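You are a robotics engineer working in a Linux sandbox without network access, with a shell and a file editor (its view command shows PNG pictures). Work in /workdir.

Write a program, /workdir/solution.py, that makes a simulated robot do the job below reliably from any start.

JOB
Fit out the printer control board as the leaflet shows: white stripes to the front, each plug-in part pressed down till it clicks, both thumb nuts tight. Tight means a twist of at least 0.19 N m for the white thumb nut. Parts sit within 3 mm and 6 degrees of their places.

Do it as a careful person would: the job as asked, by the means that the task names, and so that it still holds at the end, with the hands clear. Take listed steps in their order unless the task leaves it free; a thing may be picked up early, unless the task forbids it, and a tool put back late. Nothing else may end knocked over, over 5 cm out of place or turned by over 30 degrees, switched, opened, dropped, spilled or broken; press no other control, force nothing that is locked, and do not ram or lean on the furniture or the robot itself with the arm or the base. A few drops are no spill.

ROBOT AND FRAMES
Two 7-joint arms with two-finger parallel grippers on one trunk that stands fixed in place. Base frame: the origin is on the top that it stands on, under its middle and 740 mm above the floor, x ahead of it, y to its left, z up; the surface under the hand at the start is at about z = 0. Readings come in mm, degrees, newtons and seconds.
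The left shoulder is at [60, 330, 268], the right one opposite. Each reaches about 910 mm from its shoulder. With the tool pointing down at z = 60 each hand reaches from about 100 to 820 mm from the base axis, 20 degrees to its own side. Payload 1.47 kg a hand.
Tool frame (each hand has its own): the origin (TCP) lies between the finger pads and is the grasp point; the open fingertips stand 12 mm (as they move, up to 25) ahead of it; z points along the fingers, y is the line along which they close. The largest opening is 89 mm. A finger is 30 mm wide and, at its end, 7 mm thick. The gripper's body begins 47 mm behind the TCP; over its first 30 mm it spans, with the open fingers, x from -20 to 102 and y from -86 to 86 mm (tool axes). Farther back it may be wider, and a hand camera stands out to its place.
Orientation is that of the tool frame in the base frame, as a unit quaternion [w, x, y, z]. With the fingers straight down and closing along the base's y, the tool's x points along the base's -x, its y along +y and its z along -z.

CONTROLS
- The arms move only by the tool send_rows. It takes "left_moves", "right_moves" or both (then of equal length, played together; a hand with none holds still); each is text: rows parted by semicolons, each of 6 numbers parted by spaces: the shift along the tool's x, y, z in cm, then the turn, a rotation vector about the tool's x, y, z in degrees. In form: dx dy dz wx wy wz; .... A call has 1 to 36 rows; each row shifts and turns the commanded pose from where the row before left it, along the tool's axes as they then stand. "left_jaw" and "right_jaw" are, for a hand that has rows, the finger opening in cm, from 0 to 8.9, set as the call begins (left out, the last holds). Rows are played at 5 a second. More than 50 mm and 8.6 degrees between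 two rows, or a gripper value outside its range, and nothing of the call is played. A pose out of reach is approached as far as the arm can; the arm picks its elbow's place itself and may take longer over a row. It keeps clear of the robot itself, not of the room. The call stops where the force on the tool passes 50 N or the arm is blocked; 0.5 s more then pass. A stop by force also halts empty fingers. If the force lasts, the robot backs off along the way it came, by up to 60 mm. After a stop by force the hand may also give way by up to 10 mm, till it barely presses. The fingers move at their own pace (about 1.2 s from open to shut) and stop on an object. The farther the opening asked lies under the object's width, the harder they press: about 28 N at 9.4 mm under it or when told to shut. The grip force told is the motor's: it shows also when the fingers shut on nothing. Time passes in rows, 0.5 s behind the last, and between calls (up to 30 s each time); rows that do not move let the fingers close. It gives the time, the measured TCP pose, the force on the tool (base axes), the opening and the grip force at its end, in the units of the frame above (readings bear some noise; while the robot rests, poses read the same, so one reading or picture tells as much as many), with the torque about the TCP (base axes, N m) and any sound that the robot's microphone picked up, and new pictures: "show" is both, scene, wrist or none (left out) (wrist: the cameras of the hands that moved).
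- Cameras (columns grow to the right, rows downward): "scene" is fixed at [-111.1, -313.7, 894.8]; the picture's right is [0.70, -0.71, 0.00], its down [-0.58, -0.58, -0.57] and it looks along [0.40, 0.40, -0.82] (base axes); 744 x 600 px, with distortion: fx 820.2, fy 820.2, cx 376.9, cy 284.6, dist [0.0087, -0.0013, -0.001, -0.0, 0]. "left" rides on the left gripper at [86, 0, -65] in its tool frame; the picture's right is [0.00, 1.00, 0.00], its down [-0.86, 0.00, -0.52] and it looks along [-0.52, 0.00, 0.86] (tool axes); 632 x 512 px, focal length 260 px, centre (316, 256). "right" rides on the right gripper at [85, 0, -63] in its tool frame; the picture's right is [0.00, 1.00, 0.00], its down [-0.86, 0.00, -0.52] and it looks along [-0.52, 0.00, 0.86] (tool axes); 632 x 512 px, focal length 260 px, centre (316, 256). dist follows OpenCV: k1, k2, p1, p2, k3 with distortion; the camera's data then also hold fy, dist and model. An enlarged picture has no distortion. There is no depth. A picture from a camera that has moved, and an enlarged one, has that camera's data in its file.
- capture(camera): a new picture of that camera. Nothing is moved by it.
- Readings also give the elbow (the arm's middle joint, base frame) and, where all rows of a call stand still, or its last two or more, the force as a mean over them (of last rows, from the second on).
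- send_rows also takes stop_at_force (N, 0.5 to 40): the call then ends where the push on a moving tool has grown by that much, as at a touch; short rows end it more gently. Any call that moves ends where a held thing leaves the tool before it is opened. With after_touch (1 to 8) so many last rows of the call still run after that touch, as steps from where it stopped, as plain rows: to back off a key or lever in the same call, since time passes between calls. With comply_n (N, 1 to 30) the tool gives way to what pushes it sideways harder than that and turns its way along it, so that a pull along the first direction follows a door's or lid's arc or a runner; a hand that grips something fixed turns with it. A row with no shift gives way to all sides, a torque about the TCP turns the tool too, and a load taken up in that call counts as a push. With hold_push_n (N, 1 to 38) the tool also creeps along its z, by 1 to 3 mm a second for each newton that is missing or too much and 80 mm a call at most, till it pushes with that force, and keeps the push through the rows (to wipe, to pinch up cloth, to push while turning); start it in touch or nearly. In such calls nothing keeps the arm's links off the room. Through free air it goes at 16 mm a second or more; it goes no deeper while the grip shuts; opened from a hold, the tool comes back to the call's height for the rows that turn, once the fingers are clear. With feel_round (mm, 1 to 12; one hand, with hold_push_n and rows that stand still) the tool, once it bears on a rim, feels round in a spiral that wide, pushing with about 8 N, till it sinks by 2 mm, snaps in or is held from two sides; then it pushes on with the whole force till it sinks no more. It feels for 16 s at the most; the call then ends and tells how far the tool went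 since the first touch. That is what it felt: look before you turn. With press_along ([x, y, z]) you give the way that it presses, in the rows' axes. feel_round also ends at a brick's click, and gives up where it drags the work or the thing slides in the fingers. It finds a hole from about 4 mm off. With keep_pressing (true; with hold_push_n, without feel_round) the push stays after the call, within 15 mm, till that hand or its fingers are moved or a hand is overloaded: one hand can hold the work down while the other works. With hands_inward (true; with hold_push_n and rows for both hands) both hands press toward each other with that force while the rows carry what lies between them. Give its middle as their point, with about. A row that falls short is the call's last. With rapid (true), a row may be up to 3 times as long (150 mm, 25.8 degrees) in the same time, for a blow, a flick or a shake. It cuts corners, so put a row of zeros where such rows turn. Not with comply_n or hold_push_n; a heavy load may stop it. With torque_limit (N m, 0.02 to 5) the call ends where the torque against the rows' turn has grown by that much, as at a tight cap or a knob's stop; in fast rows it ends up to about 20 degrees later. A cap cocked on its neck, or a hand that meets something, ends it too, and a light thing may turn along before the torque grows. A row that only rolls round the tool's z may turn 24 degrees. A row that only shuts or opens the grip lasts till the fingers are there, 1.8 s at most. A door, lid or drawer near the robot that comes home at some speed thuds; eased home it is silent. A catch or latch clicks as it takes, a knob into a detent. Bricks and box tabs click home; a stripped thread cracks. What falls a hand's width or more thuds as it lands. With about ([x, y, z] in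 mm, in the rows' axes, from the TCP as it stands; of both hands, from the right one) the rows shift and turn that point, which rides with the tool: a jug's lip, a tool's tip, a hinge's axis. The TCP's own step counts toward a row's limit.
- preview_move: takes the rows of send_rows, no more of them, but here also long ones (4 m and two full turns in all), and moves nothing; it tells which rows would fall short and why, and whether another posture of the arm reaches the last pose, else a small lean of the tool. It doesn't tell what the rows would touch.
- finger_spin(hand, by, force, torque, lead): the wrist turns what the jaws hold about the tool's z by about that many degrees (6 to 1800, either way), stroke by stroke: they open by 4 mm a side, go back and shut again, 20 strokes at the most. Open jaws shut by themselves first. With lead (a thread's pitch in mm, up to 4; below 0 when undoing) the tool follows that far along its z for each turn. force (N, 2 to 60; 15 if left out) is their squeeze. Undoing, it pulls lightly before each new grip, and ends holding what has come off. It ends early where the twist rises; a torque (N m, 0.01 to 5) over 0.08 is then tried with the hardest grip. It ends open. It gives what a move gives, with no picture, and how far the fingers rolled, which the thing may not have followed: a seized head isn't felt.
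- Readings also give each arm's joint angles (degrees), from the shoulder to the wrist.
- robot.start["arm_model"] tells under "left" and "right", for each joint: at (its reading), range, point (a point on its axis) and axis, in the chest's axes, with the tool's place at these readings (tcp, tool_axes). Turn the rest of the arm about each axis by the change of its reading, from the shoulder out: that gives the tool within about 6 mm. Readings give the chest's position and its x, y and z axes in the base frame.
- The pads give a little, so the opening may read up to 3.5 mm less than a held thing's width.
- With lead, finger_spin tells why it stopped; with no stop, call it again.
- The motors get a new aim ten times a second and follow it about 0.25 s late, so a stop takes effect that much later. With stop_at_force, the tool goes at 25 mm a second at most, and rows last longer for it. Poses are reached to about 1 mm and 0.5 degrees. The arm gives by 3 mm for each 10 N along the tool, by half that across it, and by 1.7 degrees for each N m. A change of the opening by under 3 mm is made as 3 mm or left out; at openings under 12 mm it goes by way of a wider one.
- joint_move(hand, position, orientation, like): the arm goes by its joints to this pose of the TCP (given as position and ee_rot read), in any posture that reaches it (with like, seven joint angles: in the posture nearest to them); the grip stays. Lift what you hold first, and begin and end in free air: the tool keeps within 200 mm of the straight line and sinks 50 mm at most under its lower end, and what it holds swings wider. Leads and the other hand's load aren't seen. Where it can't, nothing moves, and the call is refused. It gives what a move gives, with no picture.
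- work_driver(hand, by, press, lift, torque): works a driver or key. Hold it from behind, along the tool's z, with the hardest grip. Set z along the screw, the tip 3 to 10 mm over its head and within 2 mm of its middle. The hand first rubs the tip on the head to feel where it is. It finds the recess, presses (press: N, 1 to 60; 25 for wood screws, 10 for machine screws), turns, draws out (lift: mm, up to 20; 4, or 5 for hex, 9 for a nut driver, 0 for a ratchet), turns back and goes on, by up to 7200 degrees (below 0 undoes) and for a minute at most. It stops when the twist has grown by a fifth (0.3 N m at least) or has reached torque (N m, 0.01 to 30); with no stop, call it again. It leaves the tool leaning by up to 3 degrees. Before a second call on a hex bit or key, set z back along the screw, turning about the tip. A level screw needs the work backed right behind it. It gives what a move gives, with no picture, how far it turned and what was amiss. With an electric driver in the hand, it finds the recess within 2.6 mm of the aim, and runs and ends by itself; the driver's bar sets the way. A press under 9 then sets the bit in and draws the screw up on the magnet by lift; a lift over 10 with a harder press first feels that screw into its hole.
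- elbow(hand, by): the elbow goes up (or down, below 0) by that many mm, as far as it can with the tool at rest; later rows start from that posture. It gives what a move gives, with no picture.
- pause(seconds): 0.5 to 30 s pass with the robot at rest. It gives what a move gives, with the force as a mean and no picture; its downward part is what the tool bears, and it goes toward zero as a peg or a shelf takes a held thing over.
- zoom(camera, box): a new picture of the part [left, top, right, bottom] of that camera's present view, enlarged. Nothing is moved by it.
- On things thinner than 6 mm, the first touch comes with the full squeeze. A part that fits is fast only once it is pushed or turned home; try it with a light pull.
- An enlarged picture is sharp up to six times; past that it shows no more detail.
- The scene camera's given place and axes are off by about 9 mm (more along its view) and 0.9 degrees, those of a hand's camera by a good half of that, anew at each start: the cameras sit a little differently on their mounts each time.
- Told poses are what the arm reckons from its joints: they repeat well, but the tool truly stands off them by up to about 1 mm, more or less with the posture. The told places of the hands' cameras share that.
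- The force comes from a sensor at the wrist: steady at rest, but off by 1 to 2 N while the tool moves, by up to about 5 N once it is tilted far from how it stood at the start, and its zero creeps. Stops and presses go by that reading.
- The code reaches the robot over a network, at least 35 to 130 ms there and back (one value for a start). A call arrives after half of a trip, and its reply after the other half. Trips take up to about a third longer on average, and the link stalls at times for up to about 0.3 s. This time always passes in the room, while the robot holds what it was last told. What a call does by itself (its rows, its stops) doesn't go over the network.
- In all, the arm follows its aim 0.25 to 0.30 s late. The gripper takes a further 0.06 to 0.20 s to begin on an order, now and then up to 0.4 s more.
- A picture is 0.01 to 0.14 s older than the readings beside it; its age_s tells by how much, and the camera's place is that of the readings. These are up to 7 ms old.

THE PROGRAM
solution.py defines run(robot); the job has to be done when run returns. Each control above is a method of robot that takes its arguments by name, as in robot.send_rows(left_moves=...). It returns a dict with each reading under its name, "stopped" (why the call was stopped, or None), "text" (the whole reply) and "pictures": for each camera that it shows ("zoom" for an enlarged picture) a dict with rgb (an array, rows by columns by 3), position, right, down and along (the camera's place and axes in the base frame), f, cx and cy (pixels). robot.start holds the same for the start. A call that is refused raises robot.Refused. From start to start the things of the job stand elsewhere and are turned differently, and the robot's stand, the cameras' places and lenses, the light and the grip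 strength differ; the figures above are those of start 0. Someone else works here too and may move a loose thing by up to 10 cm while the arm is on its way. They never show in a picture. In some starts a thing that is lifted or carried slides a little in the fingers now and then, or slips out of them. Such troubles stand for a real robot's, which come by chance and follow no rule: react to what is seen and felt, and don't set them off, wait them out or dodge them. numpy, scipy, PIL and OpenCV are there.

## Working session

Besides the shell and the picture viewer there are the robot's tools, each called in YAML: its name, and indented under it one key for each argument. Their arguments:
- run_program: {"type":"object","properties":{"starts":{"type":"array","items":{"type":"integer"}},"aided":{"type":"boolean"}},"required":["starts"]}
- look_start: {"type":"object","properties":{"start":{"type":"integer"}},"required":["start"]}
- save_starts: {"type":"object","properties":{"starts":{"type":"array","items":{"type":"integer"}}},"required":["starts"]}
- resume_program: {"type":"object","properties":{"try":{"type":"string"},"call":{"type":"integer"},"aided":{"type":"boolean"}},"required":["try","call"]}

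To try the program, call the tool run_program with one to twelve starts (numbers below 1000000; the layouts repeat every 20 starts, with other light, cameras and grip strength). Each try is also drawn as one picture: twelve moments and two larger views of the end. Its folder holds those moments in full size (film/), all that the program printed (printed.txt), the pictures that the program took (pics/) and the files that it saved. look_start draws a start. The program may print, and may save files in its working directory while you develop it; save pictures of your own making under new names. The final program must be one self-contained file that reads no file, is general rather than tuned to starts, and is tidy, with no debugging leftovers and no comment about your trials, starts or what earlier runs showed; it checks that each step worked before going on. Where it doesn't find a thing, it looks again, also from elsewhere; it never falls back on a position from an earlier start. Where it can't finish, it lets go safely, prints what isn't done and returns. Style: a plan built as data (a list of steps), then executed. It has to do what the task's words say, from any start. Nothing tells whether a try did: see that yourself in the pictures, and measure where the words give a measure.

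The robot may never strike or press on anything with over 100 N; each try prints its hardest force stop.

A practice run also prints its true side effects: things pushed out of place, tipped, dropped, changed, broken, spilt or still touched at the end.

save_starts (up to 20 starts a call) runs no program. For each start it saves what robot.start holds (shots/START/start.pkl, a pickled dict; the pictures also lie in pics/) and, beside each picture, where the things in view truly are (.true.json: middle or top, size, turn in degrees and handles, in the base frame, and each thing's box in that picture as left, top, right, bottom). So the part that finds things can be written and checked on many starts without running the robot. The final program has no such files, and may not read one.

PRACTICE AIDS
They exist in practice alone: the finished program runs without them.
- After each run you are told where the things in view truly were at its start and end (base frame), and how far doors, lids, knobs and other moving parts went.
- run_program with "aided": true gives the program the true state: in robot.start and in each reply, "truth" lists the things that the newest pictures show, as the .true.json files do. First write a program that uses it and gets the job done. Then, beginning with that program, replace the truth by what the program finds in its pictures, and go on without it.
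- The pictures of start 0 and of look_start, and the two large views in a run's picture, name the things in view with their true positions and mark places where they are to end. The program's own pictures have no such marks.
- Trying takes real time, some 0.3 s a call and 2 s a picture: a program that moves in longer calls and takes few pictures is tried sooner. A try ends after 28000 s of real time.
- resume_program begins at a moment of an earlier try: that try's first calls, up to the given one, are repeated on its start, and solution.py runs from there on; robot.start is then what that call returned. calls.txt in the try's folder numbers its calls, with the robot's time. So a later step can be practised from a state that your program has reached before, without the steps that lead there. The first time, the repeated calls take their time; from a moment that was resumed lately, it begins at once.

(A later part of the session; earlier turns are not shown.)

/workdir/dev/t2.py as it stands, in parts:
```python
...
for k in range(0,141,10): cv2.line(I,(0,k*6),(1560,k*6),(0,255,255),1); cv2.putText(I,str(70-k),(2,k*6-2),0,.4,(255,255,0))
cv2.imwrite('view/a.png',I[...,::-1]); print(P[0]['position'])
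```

View /workdir/view/a.png

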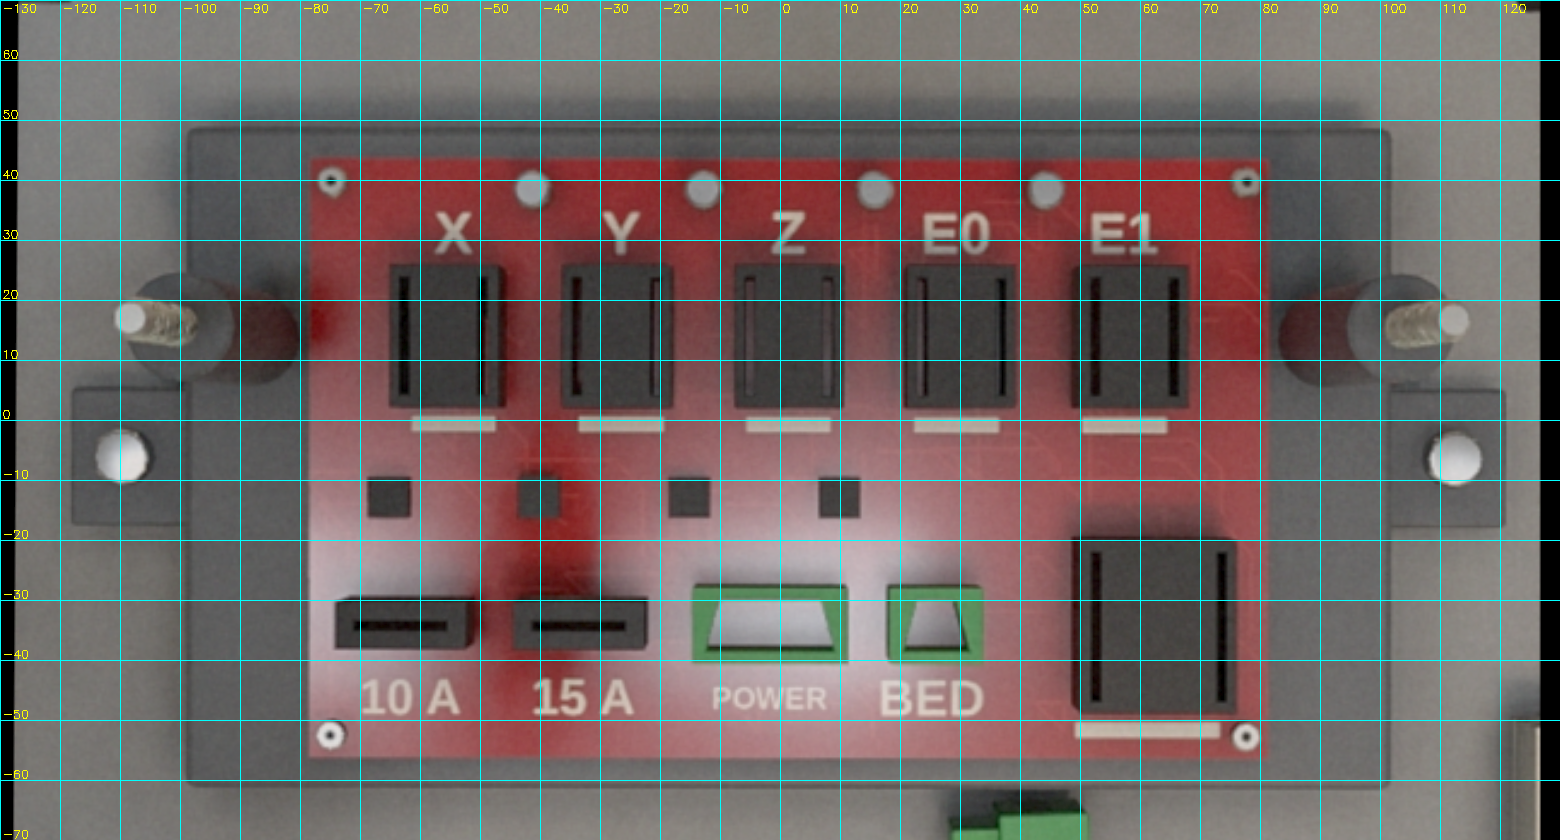

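```bash
mkdir -p /workdir/dev/src; cd /workdir; cat > dev/src/00_head.py <<'E'
"""Fits out the printer control board in the order of its leaflet.

Lengths are in mm, angles in degrees, and poses are 4 x 4 matrices. The board and its parts have x to the
right, y to the back and z up, with a part's origin at the middle of its lowest face.
"""
import itertools
from collections import namedtuple
from dataclasses import dataclass, field

import cv2
import numpy as np
from scipy.spatial.transform import Rotation

HANDS = ("left", "right")
X, Y, Z = np.eye(3)


class Trouble(Exception):
    """A step did not work."""


# ---------------------------------------------------------------- poses

def unit(v):
    v = np.asarray(v, float)
    return v / np.maximum(np.linalg.norm(v, axis=-1, keepdims=True), 1e-12)


def frame(axes=np.eye(3), origin=(0, 0, 0)):
    pose = np.eye(4)
    pose[:3, :3], pose[:3, 3] = axes, origin
    return pose


def shift(*by):
    return frame(origin=np.ravel(by))


def twist(v):
    """A shift v[:3] and a rotation vector v[3:]."""
    return frame(cv2.Rodrigues(np.radians(np.asarray(v[3:], float)))[0], v[:3])


def turn(axis, angle):
    return twist(np.r_[0, 0, 0, unit(axis) * angle])


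def inverse(pose):
    return frame(pose[:3, :3].T, -pose[:3, :3].T @ pose[:3, 3])


def carry(pose, points):
    return np.asarray(points, float) @ pose[:3, :3].T + pose[:3, 3]


def about(point, move):
    """The same move, with its turn about a point."""
    return shift(point) @ move @ shift(-np.asarray(point, float))


def difference(a, b):
    """The twist that leads from a to b, in a's axes."""
    step = inverse(a) @ b
    return np.r_[step[:3, 3], Rotation.from_matrix(step[:3, :3]).as_rotvec(degrees=True)]


def apart(a, b):
    step = difference(a, b)
    return np.linalg.norm(step[:3]), np.linalg.norm(step[3:])


def heading(v):
    return np.degrees(np.arctan2(v[1], v[0]))


def angle_between(a, b):
    return np.degrees(np.arccos(np.clip(unit(a) @ unit(b), -1, 1)))


def aligning(a, b):
    """The shortest turn that takes direction a to direction b."""
    axis = np.cross(a, b)
    if np.linalg.norm(axis) < 1e-9:
        axis = np.cross(a, Y if abs(unit(a)[1]) < 0.9 else X)
    return turn(axis, angle_between(a, b))


def tool_frame(along, camera_side, origin=(0, 0, 0)):
    along, side = unit(along), unit(camera_side)
    return frame(np.c_[side, np.cross(along, side), along], origin)


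DOWN = tool_frame(-Z, -X)

E
cat > dev/src/10_solids.py <<'E'

# ---------------------------------------------------------------- shapes

PAINTS = {
    "green": (50, 145, 65), "purple": (100, 40, 135), "red": (205, 38, 32), "blue": (42, 95, 185),
    "navy": (28, 58, 125), "orange": (215, 105, 30), "gold": (160, 125, 55), "pcb": (145, 35, 40),
    "black": (28, 28, 28), "slate": (70, 72, 76), "white": (215, 208, 192), "steel": (160, 160, 160),
    "table": (120, 120, 120), "shade": (12, 12, 12),
}
PAINT = {name: index for index, name in enumerate(PAINTS)}

Solid = namedtuple("Solid", "corners paint bevel traced")


def prism(outline, z0, z1, paint, bevel=0.0, traced=True):
    """A convex prism on an anticlockwise outline. The edges of a traced solid are sought in pictures."""
    outline = np.asarray(outline, float)
    rings = [np.c_[outline, np.full(len(outline), z)] for z in (z0, z1)]
    return Solid(np.concatenate(rings), PAINT[paint], bevel, traced)


def box(x, y, width, depth, z0, z1, paint, bevel=0.0, traced=True):
    outline = np.array([(-1, -1), (1, -1), (1, 1), (-1, 1)]) * (width / 2, depth / 2) + (x, y)
    return prism(outline, z0, z1, paint, bevel, traced)


def disc(x, y, diameter, z0, z1, paint, bevel=0.0, traced=True, sides=20):
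    angles = np.arange(sides) * 2 * np.pi / sides
    return prism(np.c_[np.cos(angles), np.sin(angles)] * diameter / 2 + (x, y), z0, z1, paint, bevel, traced)


def wedge(x, y, front, back, depth, z0, z1, paint, bevel=0.0, traced=True):
    outline = np.array([(-front, -depth), (front, -depth), (back, depth), (-back, depth)]) / 2 + (x, y)
    return prism(outline, z0, z1, paint, bevel, traced)


def rounded(width, depth, radius, steps=4):
    angles = np.linspace(0, np.pi / 2, steps)
    arc = np.c_[np.cos(angles), np.sin(angles)] * radius + (width / 2 - radius, depth / 2 - radius)
    half = np.r_[arc, arc[::-1] * (-1, 1)]
    return np.r_[half, -half]


def moved(pose, solid, **changes):
    return solid._replace(corners=carry(pose, solid.corners), **changes)


class Shape:
    """A union of convex solids, with their planes and edges."""

    def __init__(self, solids):
        self.solids = list(solids)
        self.corners = np.concatenate([s.corners for s in self.solids])
        self.low, self.high = self.corners.min(0), self.corners.max(0)
        self.middle = (self.low + self.high) / 2
        self.radius = np.linalg.norm(self.corners - self.middle, axis=1).max()
        self.paints = np.array([s.paint for s in self.solids])
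        planes, edges, self.first_planes = [], [], []
        for index, solid in enumerate(self.solids):
            foot, top = np.split(solid.corners, 2)
            count, up = len(foot), unit(top[0] - foot[0])
            sides = unit(np.cross(np.roll(foot, -1, 0) - foot, up))
            ups = np.tile(up, (count, 1))
            self.first_planes.append(sum(map(len, planes)))
            planes.append(np.c_[np.r_[sides, [up, -up]], np.r_[(sides * foot).sum(1), up @ top[0], -up @ foot[0]]])
            for group in ((foot, np.roll(foot, -1, 0), sides, -ups), (top, np.roll(top, -1, 0), sides, ups),
                          (foot, top, sides, np.roll(sides, 1, 0))):
                edges.append(np.c_[np.hstack(group), np.tile((index, solid.bevel, solid.traced), (count, 1))])
        self.planes, edges = np.concatenate(planes), np.concatenate(edges)
        edges = edges[edges[:, 14] > 0]
        self.start, self.end, self.face, self.other_face = np.split(edges[:, :12], 4, axis=1)
        self.owner, self.bevel = edges[:, 12].astype(int), edges[:, 13]

    def cast(self, eye, rays, grow=0.0):
        """The depth at which each ray enters the shape (inf: never), and the solid it enters."""
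        slope = (self.planes[:, :3] @ rays.T).astype(np.float32)
        slope[np.abs(slope) < 1e-9] = 1e-9
        depth = (self.planes[:, 3] + grow - self.planes[:, :3] @ eye).astype(np.float32)[:, None] / slope
        entry = np.maximum.reduceat(np.where(slope < 0, depth, -np.inf), self.first_planes)
        leave = np.minimum.reduceat(np.where(slope > 0, depth, np.inf), self.first_planes)
        entry[(entry >= leave) | (entry <= 0)] = np.inf
        return entry.min(0), entry.argmin(0)

    def distance(self, points):
        """A lower bound on the distance of each point from the shape; below zero inside."""
        beyond = self.planes[:, :3] @ points.T - self.planes[:, 3:]
        return np.maximum.reduceat(beyond, self.first_planes).min(0)

    def edge_points(self, edges, shares, outward):
        """Points on edges, set on the bevel where its surface faces outward."""
        a, b = self.face[edges], self.other_face[edges]
        sharp = self.start[edges] + shares[:, None] * (self.end - self.start)[edges]
        return sharp + self.bevel[edges, None] * (outward - (a + b) / (1 + (a * b).sum(1))[:, None])

E
cat > dev/src/20_vision.py <<'E'

# ---------------------------------------------------------------- fitting shapes to pictures

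def tone(rgb):
    """Log colour with brightness played down, so that steps in it hardly depend on the light."""
    logs = np.log(np.asarray(rgb, np.float32) + 10)
    return logs - 0.7 * logs.mean(-1, keepdims=True)


def hue(tones):
    return tones - tones.mean(-1, keepdims=True)


TONES = tone(list(PAINTS.values()))
STRONG_HUE = np.array([name in ("green", "purple", "red", "blue", "navy", "orange") for name in PAINTS])


class View:
    """A picture, with its camera's pose as told and as corrected."""

    def __init__(self, picture, correction=np.eye(4), hand=None):
        self.rgb = np.ascontiguousarray(picture["rgb"])
        self.size = np.array(self.rgb.shape[1::-1])
        self.focal, self.centre = picture["f"], np.array([picture["cx"], picture["cy"]]) - 0.5
        axes = Rotation.from_matrix(np.c_[picture["right"], picture["down"], picture["along"]]).as_matrix()
        self.told = frame(axes, picture["position"])
        self.pose = self.told @ correction
        self.hand = hand
        self.blurs = {}

    def blurred(self, sigma):
        if sigma not in self.blurs:
            self.blurs[sigma] = cv2.GaussianBlur(self.rgb.astype(np.float32), (0, 0), sigma)
        return self.blurs[sigma]

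    def pixels(self, in_camera):
        return in_camera[..., :2] / np.maximum(in_camera[..., 2:], 1e-3) * self.focal + self.centre

    def rays(self, pixels):
        return np.c_[(pixels - self.centre) / self.focal, np.ones(len(pixels))]

    def project(self, points):
        return self.pixels(carry(inverse(self.pose), points))

    def shows(self, pixels, margin=0):
        return ((pixels >= margin) & (pixels < self.size - margin)).all(-1)

    def on_level(self, pixels, z):
        """Where the rays through these pixels meet the level z."""
        rays = self.rays(np.atleast_2d(pixels)) @ self.pose[:3, :3].T
        return self.pose[:3, 3] + rays * ((z - self.pose[2, 3]) / np.minimum(rays[:, 2], -1e-3))[:, None]


Outline = namedtuple("Outline", "edges shares outward points pixels normals inner outer scale")


def cast_pixels(view, shape, placing, pixels, grow=0.0):
    back = inverse(placing)
    return shape.cast(back[:3, 3], view.rays(pixels) @ back[:3, :3].T, grow)


def outline_of(view, shape, placing, others=(), spacing=6):
    """Samples of the visible borders between paints. Placings lead from a shape's frame to the camera's."""
    eye = inverse(placing)[:3, 3]
    to_eye = eye - shape.start
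    facing = (shape.face * to_eye).sum(1) > 0
    edges = np.flatnonzero(facing != ((shape.other_face * to_eye).sum(1) > 0))
    ends = [view.pixels(carry(placing, p[edges])) for p in (shape.start, shape.end)]
    counts = np.clip(np.linalg.norm(ends[1] - ends[0], axis=1) / spacing + 0.5, 0, 120).astype(int)
    along = unit(np.repeat(ends[1] - ends[0], counts, 0))
    shares = (np.arange(counts.sum()) - np.repeat(np.cumsum(counts) - counts, counts) + 0.5) / np.repeat(counts, counts)
    edges = np.repeat(edges, counts)
    run = (shape.end - shape.start)[edges]
    sharp = shape.start[edges] + shares[:, None] * run
    outward = unit(np.cross(run, sharp - eye))
    outward *= np.sign((outward * (shape.face + shape.other_face)[edges]).sum(1))[:, None]
    in_camera = carry(placing, sharp)
    pixels = view.pixels(in_camera)
    normals = along[:, ::-1] * (1, -1)
    normals *= np.sign((normals * (view.pixels(carry(placing, sharp + outward)) - pixels)).sum(1))[:, None]
    keep = np.flatnonzero(view.shows(pixels, 5) & (in_camera[:, 2] > 20))
    if len(keep):
        sides = np.concatenate([pixels[keep] + normals[keep] * by for by in (-1.5, 1.5)])
        depth, solid = cast_pixels(view, shape, placing, sides)
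        paint = np.where(np.isfinite(depth), shape.paints[solid], PAINT["table"])
        depth, hidden = np.split(depth, 2), np.zeros(len(keep), bool)
        inner, outer = np.split(paint, 2)
        for other, other_placing in others:
            far, met = cast_pixels(view, other, other_placing, pixels[keep], 0.5)
            hidden |= far < in_camera[keep, 2] - 1.5
            outer = np.where(far < depth[1], other.paints[met], outer)
            depth[1] = np.minimum(depth[1], far)
        visible = (inner == shape.paints[shape.owner[edges[keep]]]) & (inner != outer) & ~hidden
        visible &= np.isfinite(depth[0]) & (np.minimum(*depth) > in_camera[keep, 2] - 2.5)
        keep, inner, outer = keep[visible], inner[visible], outer[visible]
    else:
        inner = outer = keep
    points = shape.edge_points(edges[keep], shares[keep], outward[keep])
    return Outline(edges[keep], shares[keep], outward[keep], points, view.pixels(carry(placing, points)),
                   normals[keep], inner, outer, in_camera[keep, 2] / view.focal)


def seek_edges(view, outline, reach):
    """For each sample, the pixel within reach (mm) where its paints meet, and how clear that is (0 to 1)."""
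    reach = max(reach / np.median(outline.scale), 2.5)
    stride = max(1.0, reach / 14)
    steps = np.arange(-int(reach / stride) - 4, int(reach / stride) + 5) * stride
    line = outline.pixels[:, None] + steps[:, None] * outline.normals[:, None]
    sideways = outline.normals[:, None, ::-1] * (1.2, -1.2) * stride
    image = view.blurred(round(stride) * 0.5)
    profile = sum(cv2.remap(image, (line + k * sideways).astype(np.float32), None, cv2.INTER_LINEAR,
                            borderMode=cv2.BORDER_REPLICATE) for k in (-1, 0, 1)) / 3
    tones = tone((profile[:, 1:] + profile[:, :-1]) / 2)
    inside, outside = tones[:, 2:-5], tones[:, 5:-2]
    expected = TONES[outline.inner] - TONES[outline.outer]
    size = np.linalg.norm(expected, axis=1)[:, None]
    score = ((inside - outside) * expected[:, None]).sum(2) / size / np.clip(size, 0.3, 0.8)
    own = hue(TONES[outline.inner])
    match = (hue(inside) * own[:, None]).sum(2) / np.maximum((own * own).sum(1), 1e-6)[:, None]
    score *= np.where(STRONG_HUE[outline.inner, None], np.clip(match * 2.5 - 0.25, 0, 1), 1)
    peak = np.zeros(score.shape, bool)
    peak[:, 1:-1] = (score[:, 1:-1] >= score[:, :-2]) & (score[:, 1:-1] > score[:, 2:])
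    score = np.sqrt(np.clip(score, 0, 1)) * peak
    best = np.argmax(score * (1 - 0.35 * (steps[4:-4] / reach) ** 2), axis=1)
    rows = np.arange(len(best))
    clear = score[rows, best]
    window = profile[rows[:, None], best[:, None] + np.arange(1, 8)]
    span = window[:, 0] - window[:, -1]
    share = ((window - window[:, -1:]) * span[:, None]).sum(2) / np.maximum((span * span).sum(1), 1)[:, None]
    offset = steps[best + 4] + stride * (np.clip(share[:, 1:-1], 0, 1).sum(1) - 2.5)
    return outline.pixels + offset[:, None] * outline.normals, np.where(clear > 0.35, clear, 0)


Sight = namedtuple("Sight", "view shape placing others", defaults=((),))
Fit = namedtuple("Fit", "values support samples spread")


def fit_edges(sights, sigmas, reaches, values=None):
    """Finds the values for which each sight's placing(values) lays its shape on the edges in its picture.

    The values are held to zero by their sigmas. Support is the share of the outline that was found in place.
    """
    sigmas = np.asarray(sigmas, float)
    values = np.zeros(len(sigmas)) if values is None else np.array(values, float)
    support, samples, normal = 0.0, 0, np.diag(sigmas ** -2)
    for reach in reaches:
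        matches = []
        for sight in sights:
            outline = outline_of(sight.view, sight.shape, sight.placing(values), sight.others, 9 if reach > 0.7 else 6)
            if len(outline.points) > 5:
                matches.append((sight, outline, *seek_edges(sight.view, outline, reach)))
        if not matches:
            return Fit(values, 0.0, 0, sigmas)

        def errors(trial):
            return np.concatenate([((s.view.pixels(carry(s.placing(trial), o.points)) - found) * o.normals).sum(1)
                                   * o.scale for s, o, found, _ in matches])

        clear = np.concatenate([m[3] for m in matches])
        grain = np.concatenate([m[1].scale for m in matches])
        trust = np.concatenate([np.full(len(m[3]), min(1, 60 / len(m[3]))) for m in matches])
        error = errors(values)
        slopes = np.array([errors(values + step) - error for step in np.eye(len(values)) * 0.01]).T / 0.01
        step = np.zeros(len(values))
        for cutoff in (1.2, 1.0, 0.8, 0.6, 0.5, 0.5):
            limit = np.maximum(cutoff * reach, 1.2 * grain)
            weight = np.clip(1 - ((error + slopes @ step) / limit) ** 2, 0, 1) ** 2
            weight *= clear * trust / (0.06 + 0.3 * grain + 0.1 * reach) ** 2
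            normal = slopes.T @ (slopes * weight[:, None]) + np.diag(sigmas ** -2)
            step = -np.linalg.solve(normal, slopes.T @ (weight * error) + values / sigmas ** 2)
        values = values + step
        near = np.abs(error + slopes @ step) < 0.12 + grain
        support, samples = np.mean(near & (clear > 0)), len(clear)
    return Fit(values, support, samples, np.sqrt(np.diag(np.linalg.inv(normal))))

E
cat > dev/mods.py <<'E'
import glob,os
_d=os.path.dirname(os.path.abspath(__file__))
for _f in sorted(glob.glob(_d+'/src/*.py')): exec(compile(open(_f).read(),_f,'exec'))
import pickle,time,json,sys
np.set_printoptions(precision=2,suppress=True,linewidth=200)
def draw(view,shape,placing,others=(),reach=.6,k=1,gamma=.7,im=None):
    if im is None:
        im=np.clip((view.rgb/255.)**gamma*255,0,255).astype('u1'); im=cv2.resize(im,None,fx=k,fy=k,interpolation=cv2.INTER_CUBIC)
    o=outline_of(view,shape,placing,others)
    if len(o.points)>5:
        f,c=seek_edges(view,o,reach); e=np.abs(((f-o.pixels)*o.normals).sum(1))*o.scale
        for p,cc,ee,s in zip(o.pixels,c,e,o.scale):
            cv2.circle(im,tuple((((p+.5)*k-.5)*16).astype(int)),16,(0,255,255) if cc>0 and ee<.12+s else (255,255,0) if cc>0 else (255,0,255),-1,cv2.LINE_AA,4)
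    return im
def sheet(ims,cols,name='view/a.png',sc=1):
    if sc!=1: ims=[cv2.resize(i,None,fx=sc,fy=sc,interpolation=cv2.INTER_AREA) for i in ims]
    h=max(i.shape[0] for i in ims); w=max(i.shape[1] for i in ims); M=np.zeros((h*((len(ims)+cols-1)//cols),w*cols,3),'u1')
    for n,i in enumerate(ims): M[n//cols*h:n//cols*h+i.shape[0],n%cols*w:n%cols*w+i.shape[1]]=i
    cv2.imwrite(name,M[...,::-1])
def fit_dims(make,dims,free,sights,sigmas,reaches,values=None,dsig=1.0):
    """sights: (view, placing(values), others). Also fits the named dims."""
    sigmas=np.asarray(sigmas,float); n=len(sigmas); values=np.zeros(n) if values is None else values.copy(); dims=dict(dims); d0=np.array([dims[k] for k in free])
    for reach in reaches:
        shape=make(**dims); alt=[make(**{**dims,k:dims[k]+.01}) for k in free]; E=[];J=[];W=[];G=[]
        for view,placing,others in sights:
            T=placing(values); o=outline_of(view,shape,T,others)
            if len(o.points)<6: continue
            f,c=seek_edges(view,o,reach)
            er=lambda T,pts:((view.pixels(carry(T,pts))-f)*o.normals).sum(1)*o.scale
            e=er(T,o.points); cols=[]
            for s in np.eye(n)*.01:
                T2=placing(values+s); cols.append(er(T2,o.points)-e if np.abs(T2-T).max()>0 else 0*e)
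            cols+=[er(T,a.edge_points(o.edges,o.shares,o.outward))-e for a in alt]
            E.append(e);J.append(np.array(cols).T/.01);W.append(c*min(1,200/len(c)));G.append(o.scale)
        E,J,W,G=map(np.concatenate,(E,J,W,G)); sg=np.r_[sigmas,np.full(len(free),dsig)]; cur=np.r_[values,np.array([dims[k] for k in free])-d0]; step=0*cur
        for cut in (1.5,1.2,1,.8,.6,.6,.6):
            w=np.clip(1-((E+J@step)/np.maximum(cut*reach,1.2*G))**2,0,1)**2*W/(.06+.3*G+.1*reach)**2
            N=J.T@(J*w[:,None])+np.diag(sg**-2.); step=-np.linalg.solve(N,J.T@(w*E)+cur/sg**2)
        values+=step[:n]
        for k,s in zip(free,step[n:]): dims[k]+=s
    r=E+J@step; sd=np.sqrt(np.diag(np.linalg.inv(N)))[n:]
    print('support',np.mean((np.abs(r)<.12+G)&(W>0)).round(2),'med',np.median(np.abs(r[W>0])).round(3))
    print(', '.join(f'{k}={dims[k]:.2f}'+(f'(±{s:.2f})' if s>.06 else '') for k,s in zip(free,sd)))
    return dims,values
E
cat > dev/fit_board.py <<'E'
import sys; sys.path.insert(0,'dev')
from mods import *
D=dict(pz=11.6,pw=160,pd=100,pitch=28,dy=20,dw=17.5,dd=23,dh=8.5,sy=5.7,sw=14,sd=2.5,f0=-62.7,f1=-33.9,fy=-26.8,fw=21.4,fd=8,fh=8,px=-3,py=-27,pW=25,td=12.5,th=8,bx=24,bW=15.3,rx=60,ry=-27,rw=25.4,rd=28,rh=8.5,rsy=-45.3,rsw=24,
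 cx=-66,cp=25,cy=-6.4,cw=7,ch=1.2,ox=89,oy=20,od=16,oh=46,ud=6,uh=64.5,bw=200,bd=110,bh=10,bev=.3,slot=6.35,slw=1.6,sll=19.5,fsl=15,fsw=1.6,rslot=10.16,rsl=24.5)
def make(**k):
    g=type('o',(),k); z=g.pz
    S=[box(0,0,g.bw,g.bd,0,g.bh,'slate',1),box(0,0,g.pw,g.pd,g.bh,z,'pcb')]
    for i in range(-2,3):
        S+=[box(i*g.pitch,g.dy,g.dw,g.dd,z,z+g.dh,'black',g.bev),box(i*g.pitch,g.sy,g.sw,g.sd,z,z+.02,'white')]
        S+=[box(i*g.pitch+s*g.slot,g.dy,g.slw,g.sll,z+g.dh,z+g.dh+.01,'shade') for s in (-1,1)]
    for x in (g.f0,g.f1): S+=[box(x,g.fy,g.fw,g.fd,z,z+g.fh,'black',g.bev),box(x,g.fy,g.fsl,g.fsw,z+g.fh,z+g.fh+.01,'shade')]
    S+=[box(g.px,g.py,g.pW,g.td,z,z+g.th,'green',g.bev),box(g.bx,g.py,g.bW,g.td,z,z+g.th,'green',g.bev),box(g.rx,g.ry,g.rw,g.rd,z,z+g.rh,'black',g.bev),box(g.rx,g.rsy,g.rsw,g.sd,z,z+.02,'white')]
    S+=[box(g.rx+s*g.rslot,g.ry,g.slw,g.rsl,z+g.rh,z+g.rh+.01,'shade') for s in (-1,1)]
    S+=[box(g.cx+i*g.cp,g.cy,g.cw,g.cw,z,z+g.ch,'black') for i in range(4)]
    for s in (-1,1): S+=[disc(s*g.ox,g.oy,g.od,g.bh,g.oh,'slate',.5),disc(s*g.ox,g.oy,g.ud,g.oh,g.uh,'white',.5,sides=12)]
    return Shape(S)
P=pickle.load(open('runs/004_start0/pics.pkl','rb'))[:33]
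B=shift(365,80,0)@turn(Z,-90)
V=[View(p) for p in P]
def placing(i):
    h=0 if i<18 else 1
    return lambda x: inverse(V[i].told@twist(x[6*h:6*h+6]+x[15+i//3*6:21+i//3*6]))@B@twist([x[12],x[13],0,0,0,x[14]])
sg=np.r_[[4,4,4,.6,.6,.6]*2,8,8,1,[.5,.5,.5,.1,.1,.1]*11]
sh=make(**D); t=time.time()
x=np.zeros(len(sg)); x[13]=-6
f=fit_edges([Sight(V[i],sh,placing(i)) for i in range(0,33,3)],sg,(8,5,3,2,1),x); print(f.support,f.values[:15],time.time()-t)
free=[k for k in D if k not in ('pw',)]
D,x=fit_dims(make,D,free,[(V[i],placing(i),()) for i in range(33)],sg,(1.5,1,.7,.5,.4),f.values)
print(x[:15]); print(x[15:].reshape(-1,6))
sh=make(**D)
sheet([draw(V[i],sh,placing(i)(x),k=1.2) for i in (4,5,11,20)],2)
pickle.dump((D,x),open('dev/board_fit.pkl','wb'))
E
time python3 dev/fit_board.py
```

```text
0.751417004048583 [  1.3   -5.52  -0.75   0.07   0.12  -0.03   1.96   2.08 -12.76  -0.27   0.2   -0.02  -0.98 -10.38  -0.01] 0.8603265285491943
support 0.87 med 0.051
pz=12.40(±0.15), pd=100.01, pitch=28.01, dy=19.99, dw=17.89, dd=23.38, dh=8.30, sy=5.71, sw=14.17, sd=2.67, f0=-63.01, f1=-34.01, fy=-27.05, fw=21.54(±0.06), fd=7.96, fh=8.28, px=-3.01, py=-26.98, pW=25.54(±0.06), td=12.44, th=8.44(±0.08), bx=23.97, bW=15.38(±0.08), rx=60.01, ry=-27.02, rw=25.56, rd=28.38, rh=8.26, rsy=-45.32, rsw=24.21(±0.14), cx=-66.52, cp=25.00, cy=-6.50, cw=6.93, ch=1.69(±0.07), ox=90.00, oy=19.97, od=15.84, oh=45.68(±0.17), ud=6.15, uh=62.68(±0.21), bw=203.44(±0.07), bd=111.53, bh=10.43(±0.17), bev=0.29, slot=6.35, slw=1.70, sll=19.20, fsl=15.25(±0.10), fsw=1.72, rslot=10.19, rsl=24.26(±0.10)
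[  1.48  -5.76  -1.47  -0.04   0.05   0.03   1.73   2.64 -13.55  -0.25   0.23   0.06  -0.74 -10.28  -0.09]
[[-0.17  0.85  0.36 -0.1   0.    0.02]
 [-0.06  0.4   0.26 -0.04 -0.09 -0.06]
 [-0.35  0.07 -0.14  0.08 -0.06 -0.04]
 [-0.19 -0.52 -0.3   0.02 -0.01  0.01]
 [ 0.13 -0.62 -0.26 -0.    0.04  0.04]
 [ 0.67 -0.27  0.05  0.04  0.12  0.03]
 [ 0.63  0.22  0.48  0.03  0.02  0.04]
 [ 0.94 -0.69  0.03 -0.02  0.01 -0.06]
 [ 0.06 -0.16 -0.61  0.04 -0.04 -0.  ]
 [-0.64 -0.13 -0.16 -0.02 -0.02  0.03]
 [-0.96  0.8   0.05 -0.04  0.03 -0.01]]
real	0m7.645s
user	0m13.572s
sys	0m0.397s
```

View /workdir/view/a.png

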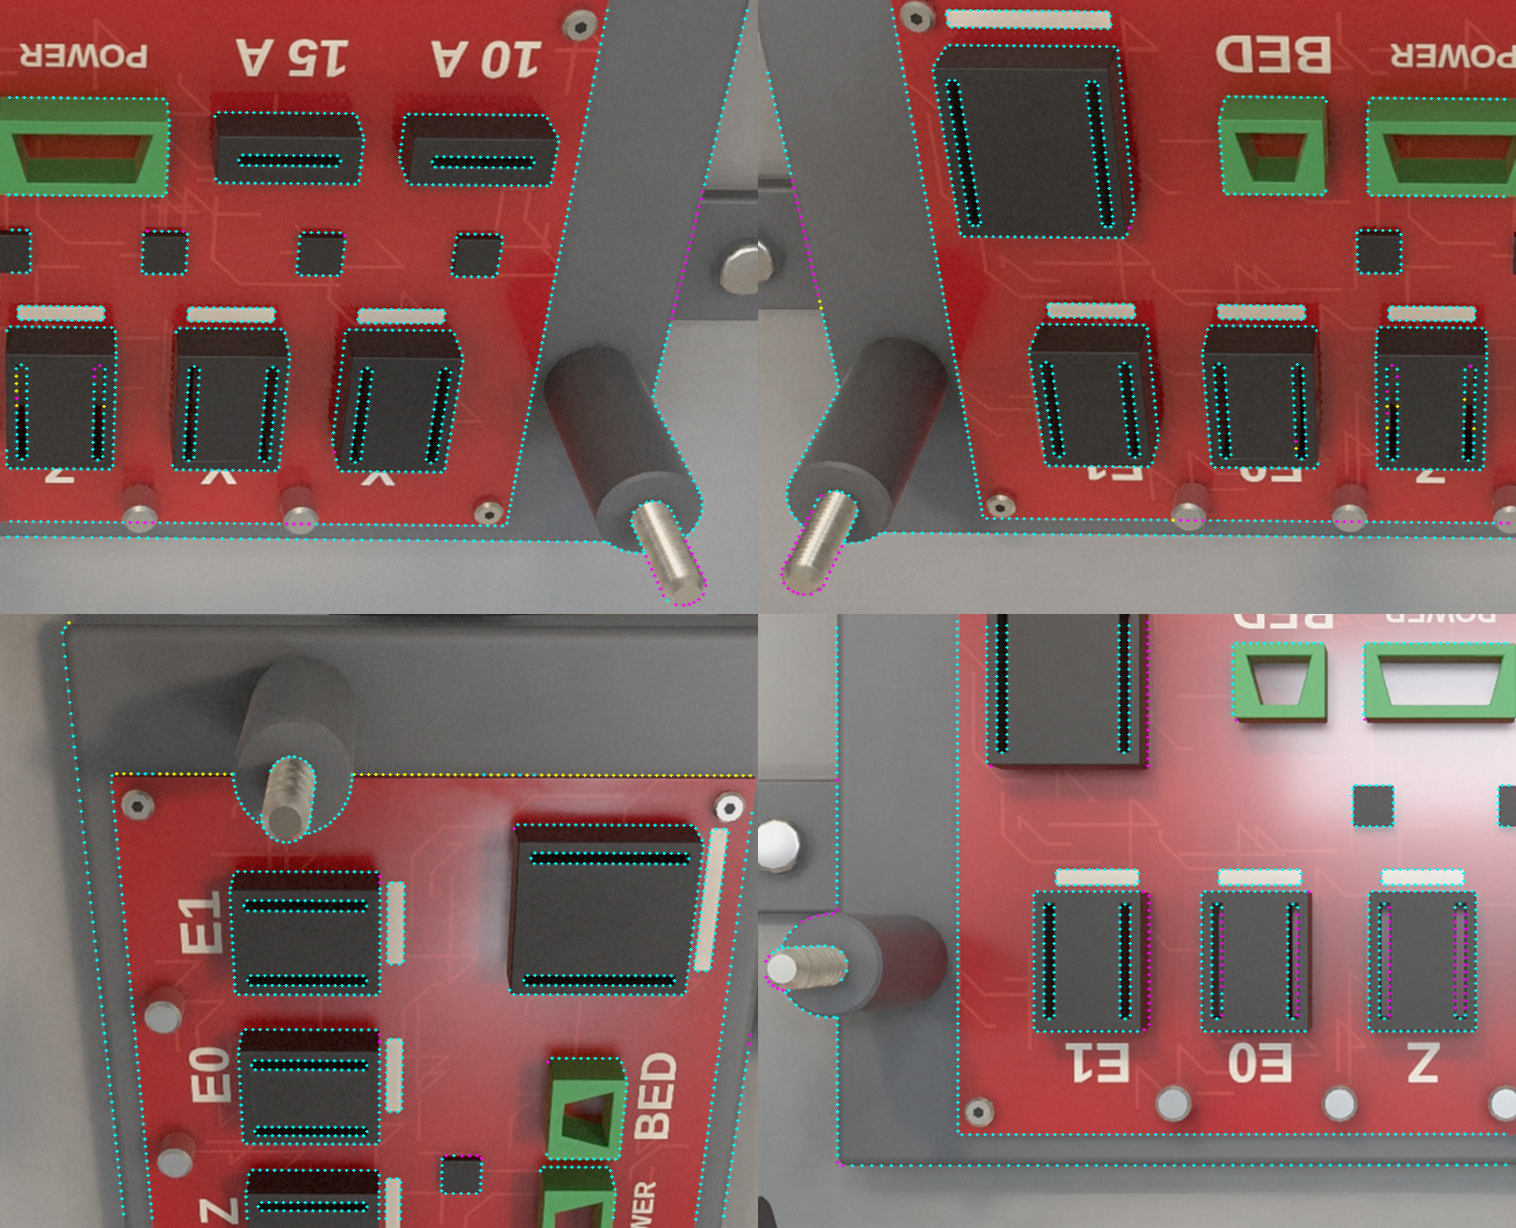

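```bash
cd /workdir; cat > dev/fit_parts.py <<'E'
import sys; sys.path.insert(0,'dev')
from mods import *
_,xb=pickle.load(open('dev/board_fit.pkl','rb')); CL,CR=twist(xb[:6]),twist(xb[6:12])
P=pickle.load(open('runs/003_start0/pics.pkl','rb')); V=[View(p,CL if p['hand']=='left' else CR) for p in P]
O=lambda k:type('o',(),k)
def driver(paint):
    def make(**k):
        g=O(k); S=[box(0,0,g.w,g.d,g.z2,g.z3,paint,g.pb),box(0,g.hy,g.hw,g.hd,g.z3,g.z4,paint,g.bev),box(0,g.sy,g.sw,g.sd,g.z3,g.z3+.03,'white')]
        for s in (-1,1):
            S+=[box(s*6.35,0,g.kw,g.kd,g.z1,g.z2,'black',g.kb)]+[box(s*6.35,(i-3.5)*2.54,g.pin,g.pin,0,g.z1,'gold') for i in range(8)]
        return Shape(S)
    return make
def run(make,D,groups,fixed=(),reaches=(3,2,1.2)):
    sights=[];x0=[];sg=[]
    for idx,T0 in groups:
        k=len(sg); mid=make(**D).middle; sg+=[4,4,4,8,8,8]
        for i in idx:
            j=len(sg); sg+=[.7,.7,.7]
            sights.append((V[i],lambda x,k=k,j=j,i=i,T0=T0,mid=mid: inverse(V[i].pose@shift(x[j:j+3]))@T0@twist(x[k:k+6])@shift(-mid),()))
    sh=make(**D); big=Shape([s for s in sh.solids if s.paint!=PAINT['gold']])
    f=fit_edges([Sight(v,big,p) for v,p,o in sights],sg,reaches)
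    D,x=fit_dims(make,D,[k for k in D if k not in fixed],sights,sg,(1.2,.8,.6,.4,.3,.3),f.values)
    sh=make(**D)
    for v,p,o in sights[::3]:
        T=v.pose@p(x); print('   low',carry(T,sh.corners)[:,2].min().round(2),'mid',carry(T,sh.middle),'up',T[2,:3])
    return [draw(v,sh,p(x),reach=.4) for v,p,o in sights]
def lie(c,yaw,up,tilt=0):
    z=np.array([np.cos(np.radians(yaw)),np.sin(np.radians(yaw)),0]); up=np.array(up,float)
    R=np.c_[Z,np.cross(z,Z),z]@np.c_[up,np.cross(Z,up),Z].T
    return shift(c)@turn(np.cross(Z,z),tilt)@frame(R)
if __name__=='__main__':
    D=dict(w=15.2,d=20.3,z1=6,z2=8.5,z3=10.1,z4=22,pb=.2,hy=2,hw=9,hd=13,bev=.2,sy=-8.2,sw=14.5,sd=3.4,kw=2.5,kd=20.3,kb=.2,pin=.9)
    A=run(driver('purple'),D,[((0,1,2),lie([331,261,7],2,X,11)),((3,4,5),lie([229,268,7],44,X,11))])
    B=run(driver('green'),D,[((6,7,8),lie([197,116,7],124,X,11))])
    def radio(**k):
        g=O(k); S=[box(0,0,g.w,g.d,g.z2,g.z3,'navy',.2),box(0,g.hy,g.hw,g.hd,g.z3,g.z4,'steel',g.bev),box(0,g.sy,g.sw,g.sd,g.z3,g.z3+.03,'white')]
        for s in (-1,1): S+=[box(s*10.16,0,2.5,g.kd,g.z1,g.z2,'black',.2)]+[box(s*10.16,(i-4.5)*2.54,.9,.9,0,g.z1,'gold') for i in range(10)]
        return Shape(S)
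    C=run(radio,dict(w=23,d=25.4,z1=6,z2=8.5,z3=10.1,z4=14,hy=2.5,hw=16,hd=17,bev=.4,sy=-10.6,sw=22,sd=3.4,kd=25.4),[((9,10,11),shift(461,280,7)@turn(Z,-16))])
    def term(**k):
        g=O(k); return Shape([box(0,0,g.w,g.d,g.z1,g.z2,'green',g.bev),wedge(0,g.py,g.f,g.b,g.pd,0,g.z1,'green',g.pb)])
    E=run(term,dict(w=12,d=12,z1=8,z2=23,bev=.5,py=0,f=10,b=6,pd=8,pb=.4),[((12,13,14),lie([289,41,6],-90,X))],fixed=('py',))
    E2=run(term,dict(w=12,d=12,z1=8,z2=23,bev=.5,py=0,f=10,b=6,pd=8,pb=.4),[((12,13,14),lie([289,41,6],-90,-X))],fixed=('py',))
    F=run(term,dict(w=22,d=12,z1=8,z2=23,bev=.5,py=0,f=20,b=16,pd=8,pb=.4),[((18,19,20),lie([350,-211,6],164,Y))],fixed=('py',))
    def fuse(**k):
        g=O(k); return Shape([box(0,0,g.w,g.d,g.z1,g.z2,'red',g.bev)]+[box(s*g.bx,0,g.bw,g.bd,0,g.z1,'steel') for s in (-1,1)])
    G=run(fuse,dict(w=19,d=5.1,z1=6.5,z2=19,bev=.5,bx=4.7,bw=5.1,bd=.8),[((15,16,17),lie([232,-41,3],182,-Y))])
    sheet([A[1],A[4],B[2],C[1],C[2],E[1],F[1],G[0],G[1]],3,sc=.85)
E
time python3 dev/fit_parts.py
```

```text
support 0.96 med 0.016
w=15.30(±0.21), d=20.16(±0.12), z1=5.99, z2=8.56, z3=10.03(±0.09), z4=22.47(±0.08), pb=0.01(±0.23), hy=2.26, hw=10.32(±0.22), hd=13.40(±0.11), bev=0.00(±0.26), sy=-8.20(±1.00), sw=14.50(±1.00), sd=3.40(±1.00), kw=2.58(±0.14), kd=20.34(±0.06), kb=0.26(±0.13), pin=0.86
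   low -0.29 mid [329.27 261.69   7.  ] up [ 0.98 -0.   -0.19]
   low -0.69 mid [227.69 268.34   6.6 ] up [ 0.98 -0.   -0.19]
support 0.9 med 0.017
w=15.50(±0.29), d=20.24(±0.12), z1=5.97, z2=8.56, z3=10.10(±0.06), z4=22.38(±0.07), pb=0.22(±0.20), hy=2.20, hw=10.25(±0.26), hd=13.22(±0.11), bev=-0.17(±0.25), sy=-8.17, sw=14.46(±0.34), sd=3.31(±0.10), kw=2.57(±0.27), kd=20.34(±0.10), kb=0.27(±0.19), pin=0.86
   low 0.23 mid [196.23 116.57   7.66] up [ 0.98  0.   -0.19]
support 0.91 med 0.019
w=22.80, d=25.29(±0.06), z1=5.82(±0.10), z2=8.28(±0.10), z3=10.12(±0.09), z4=14.30(±0.12), hy=2.50, hw=15.91(±0.09), hd=17.91(±0.10), bev=0.18(±0.15), sy=-10.72, sw=22.23(±0.08), sd=3.42, kd=25.29(±0.12)
   low 0.7 mid [459.5  280.25   7.87] up [0. 0. 1.]
support 0.98 med 0.015
w=11.91(±0.15), d=12.42(±0.11), z1=8.02(±0.07), z2=23.00(±0.13), bev=0.64(±0.16), f=10.49(±0.33), b=5.83(±0.25), pd=7.54(±0.12), pb=0.60(±0.24)
   low -1.04 mid [289.01  40.82   4.93] up [ 1.  0. -0.]
support 0.99 med 0.019
w=11.89(±0.15), d=12.41(±0.11), z1=7.99(±0.07), z2=22.95(±0.13), bev=0.63(±0.16), f=6.01(±0.25), b=10.03(±0.31), pd=7.47(±0.12), pb=0.40(±0.24)
   low -0.86 mid [288.97  40.82   5.12] up [-1. -0. -0.]
support 0.89 med 0.013
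w=21.97(±0.14), d=12.47(±0.16), z1=8.07(±0.08), z2=23.09(±0.12), bev=0.57(±0.19), f=20.54(±0.21), b=15.67(±0.12), pd=7.99(±0.15), pb=0.67(±0.18)
   low -0.77 mid [ 349.26 -211.51    5.5 ] up [-0.  1.  0.]
support 0.9 med 0.022
w=18.91(±0.11), d=5.26(±0.17), z1=6.42, z2=17.97(±0.10), bev=0.58(±0.15), bx=4.70, bw=4.96, bd=0.93(±0.10)
   low -0.04 mid [232.01 -41.93   2.63] up [-0.   -1.    0.01]
real	0m2.973s
user	0m4.930s
sys	0m0.280s
```

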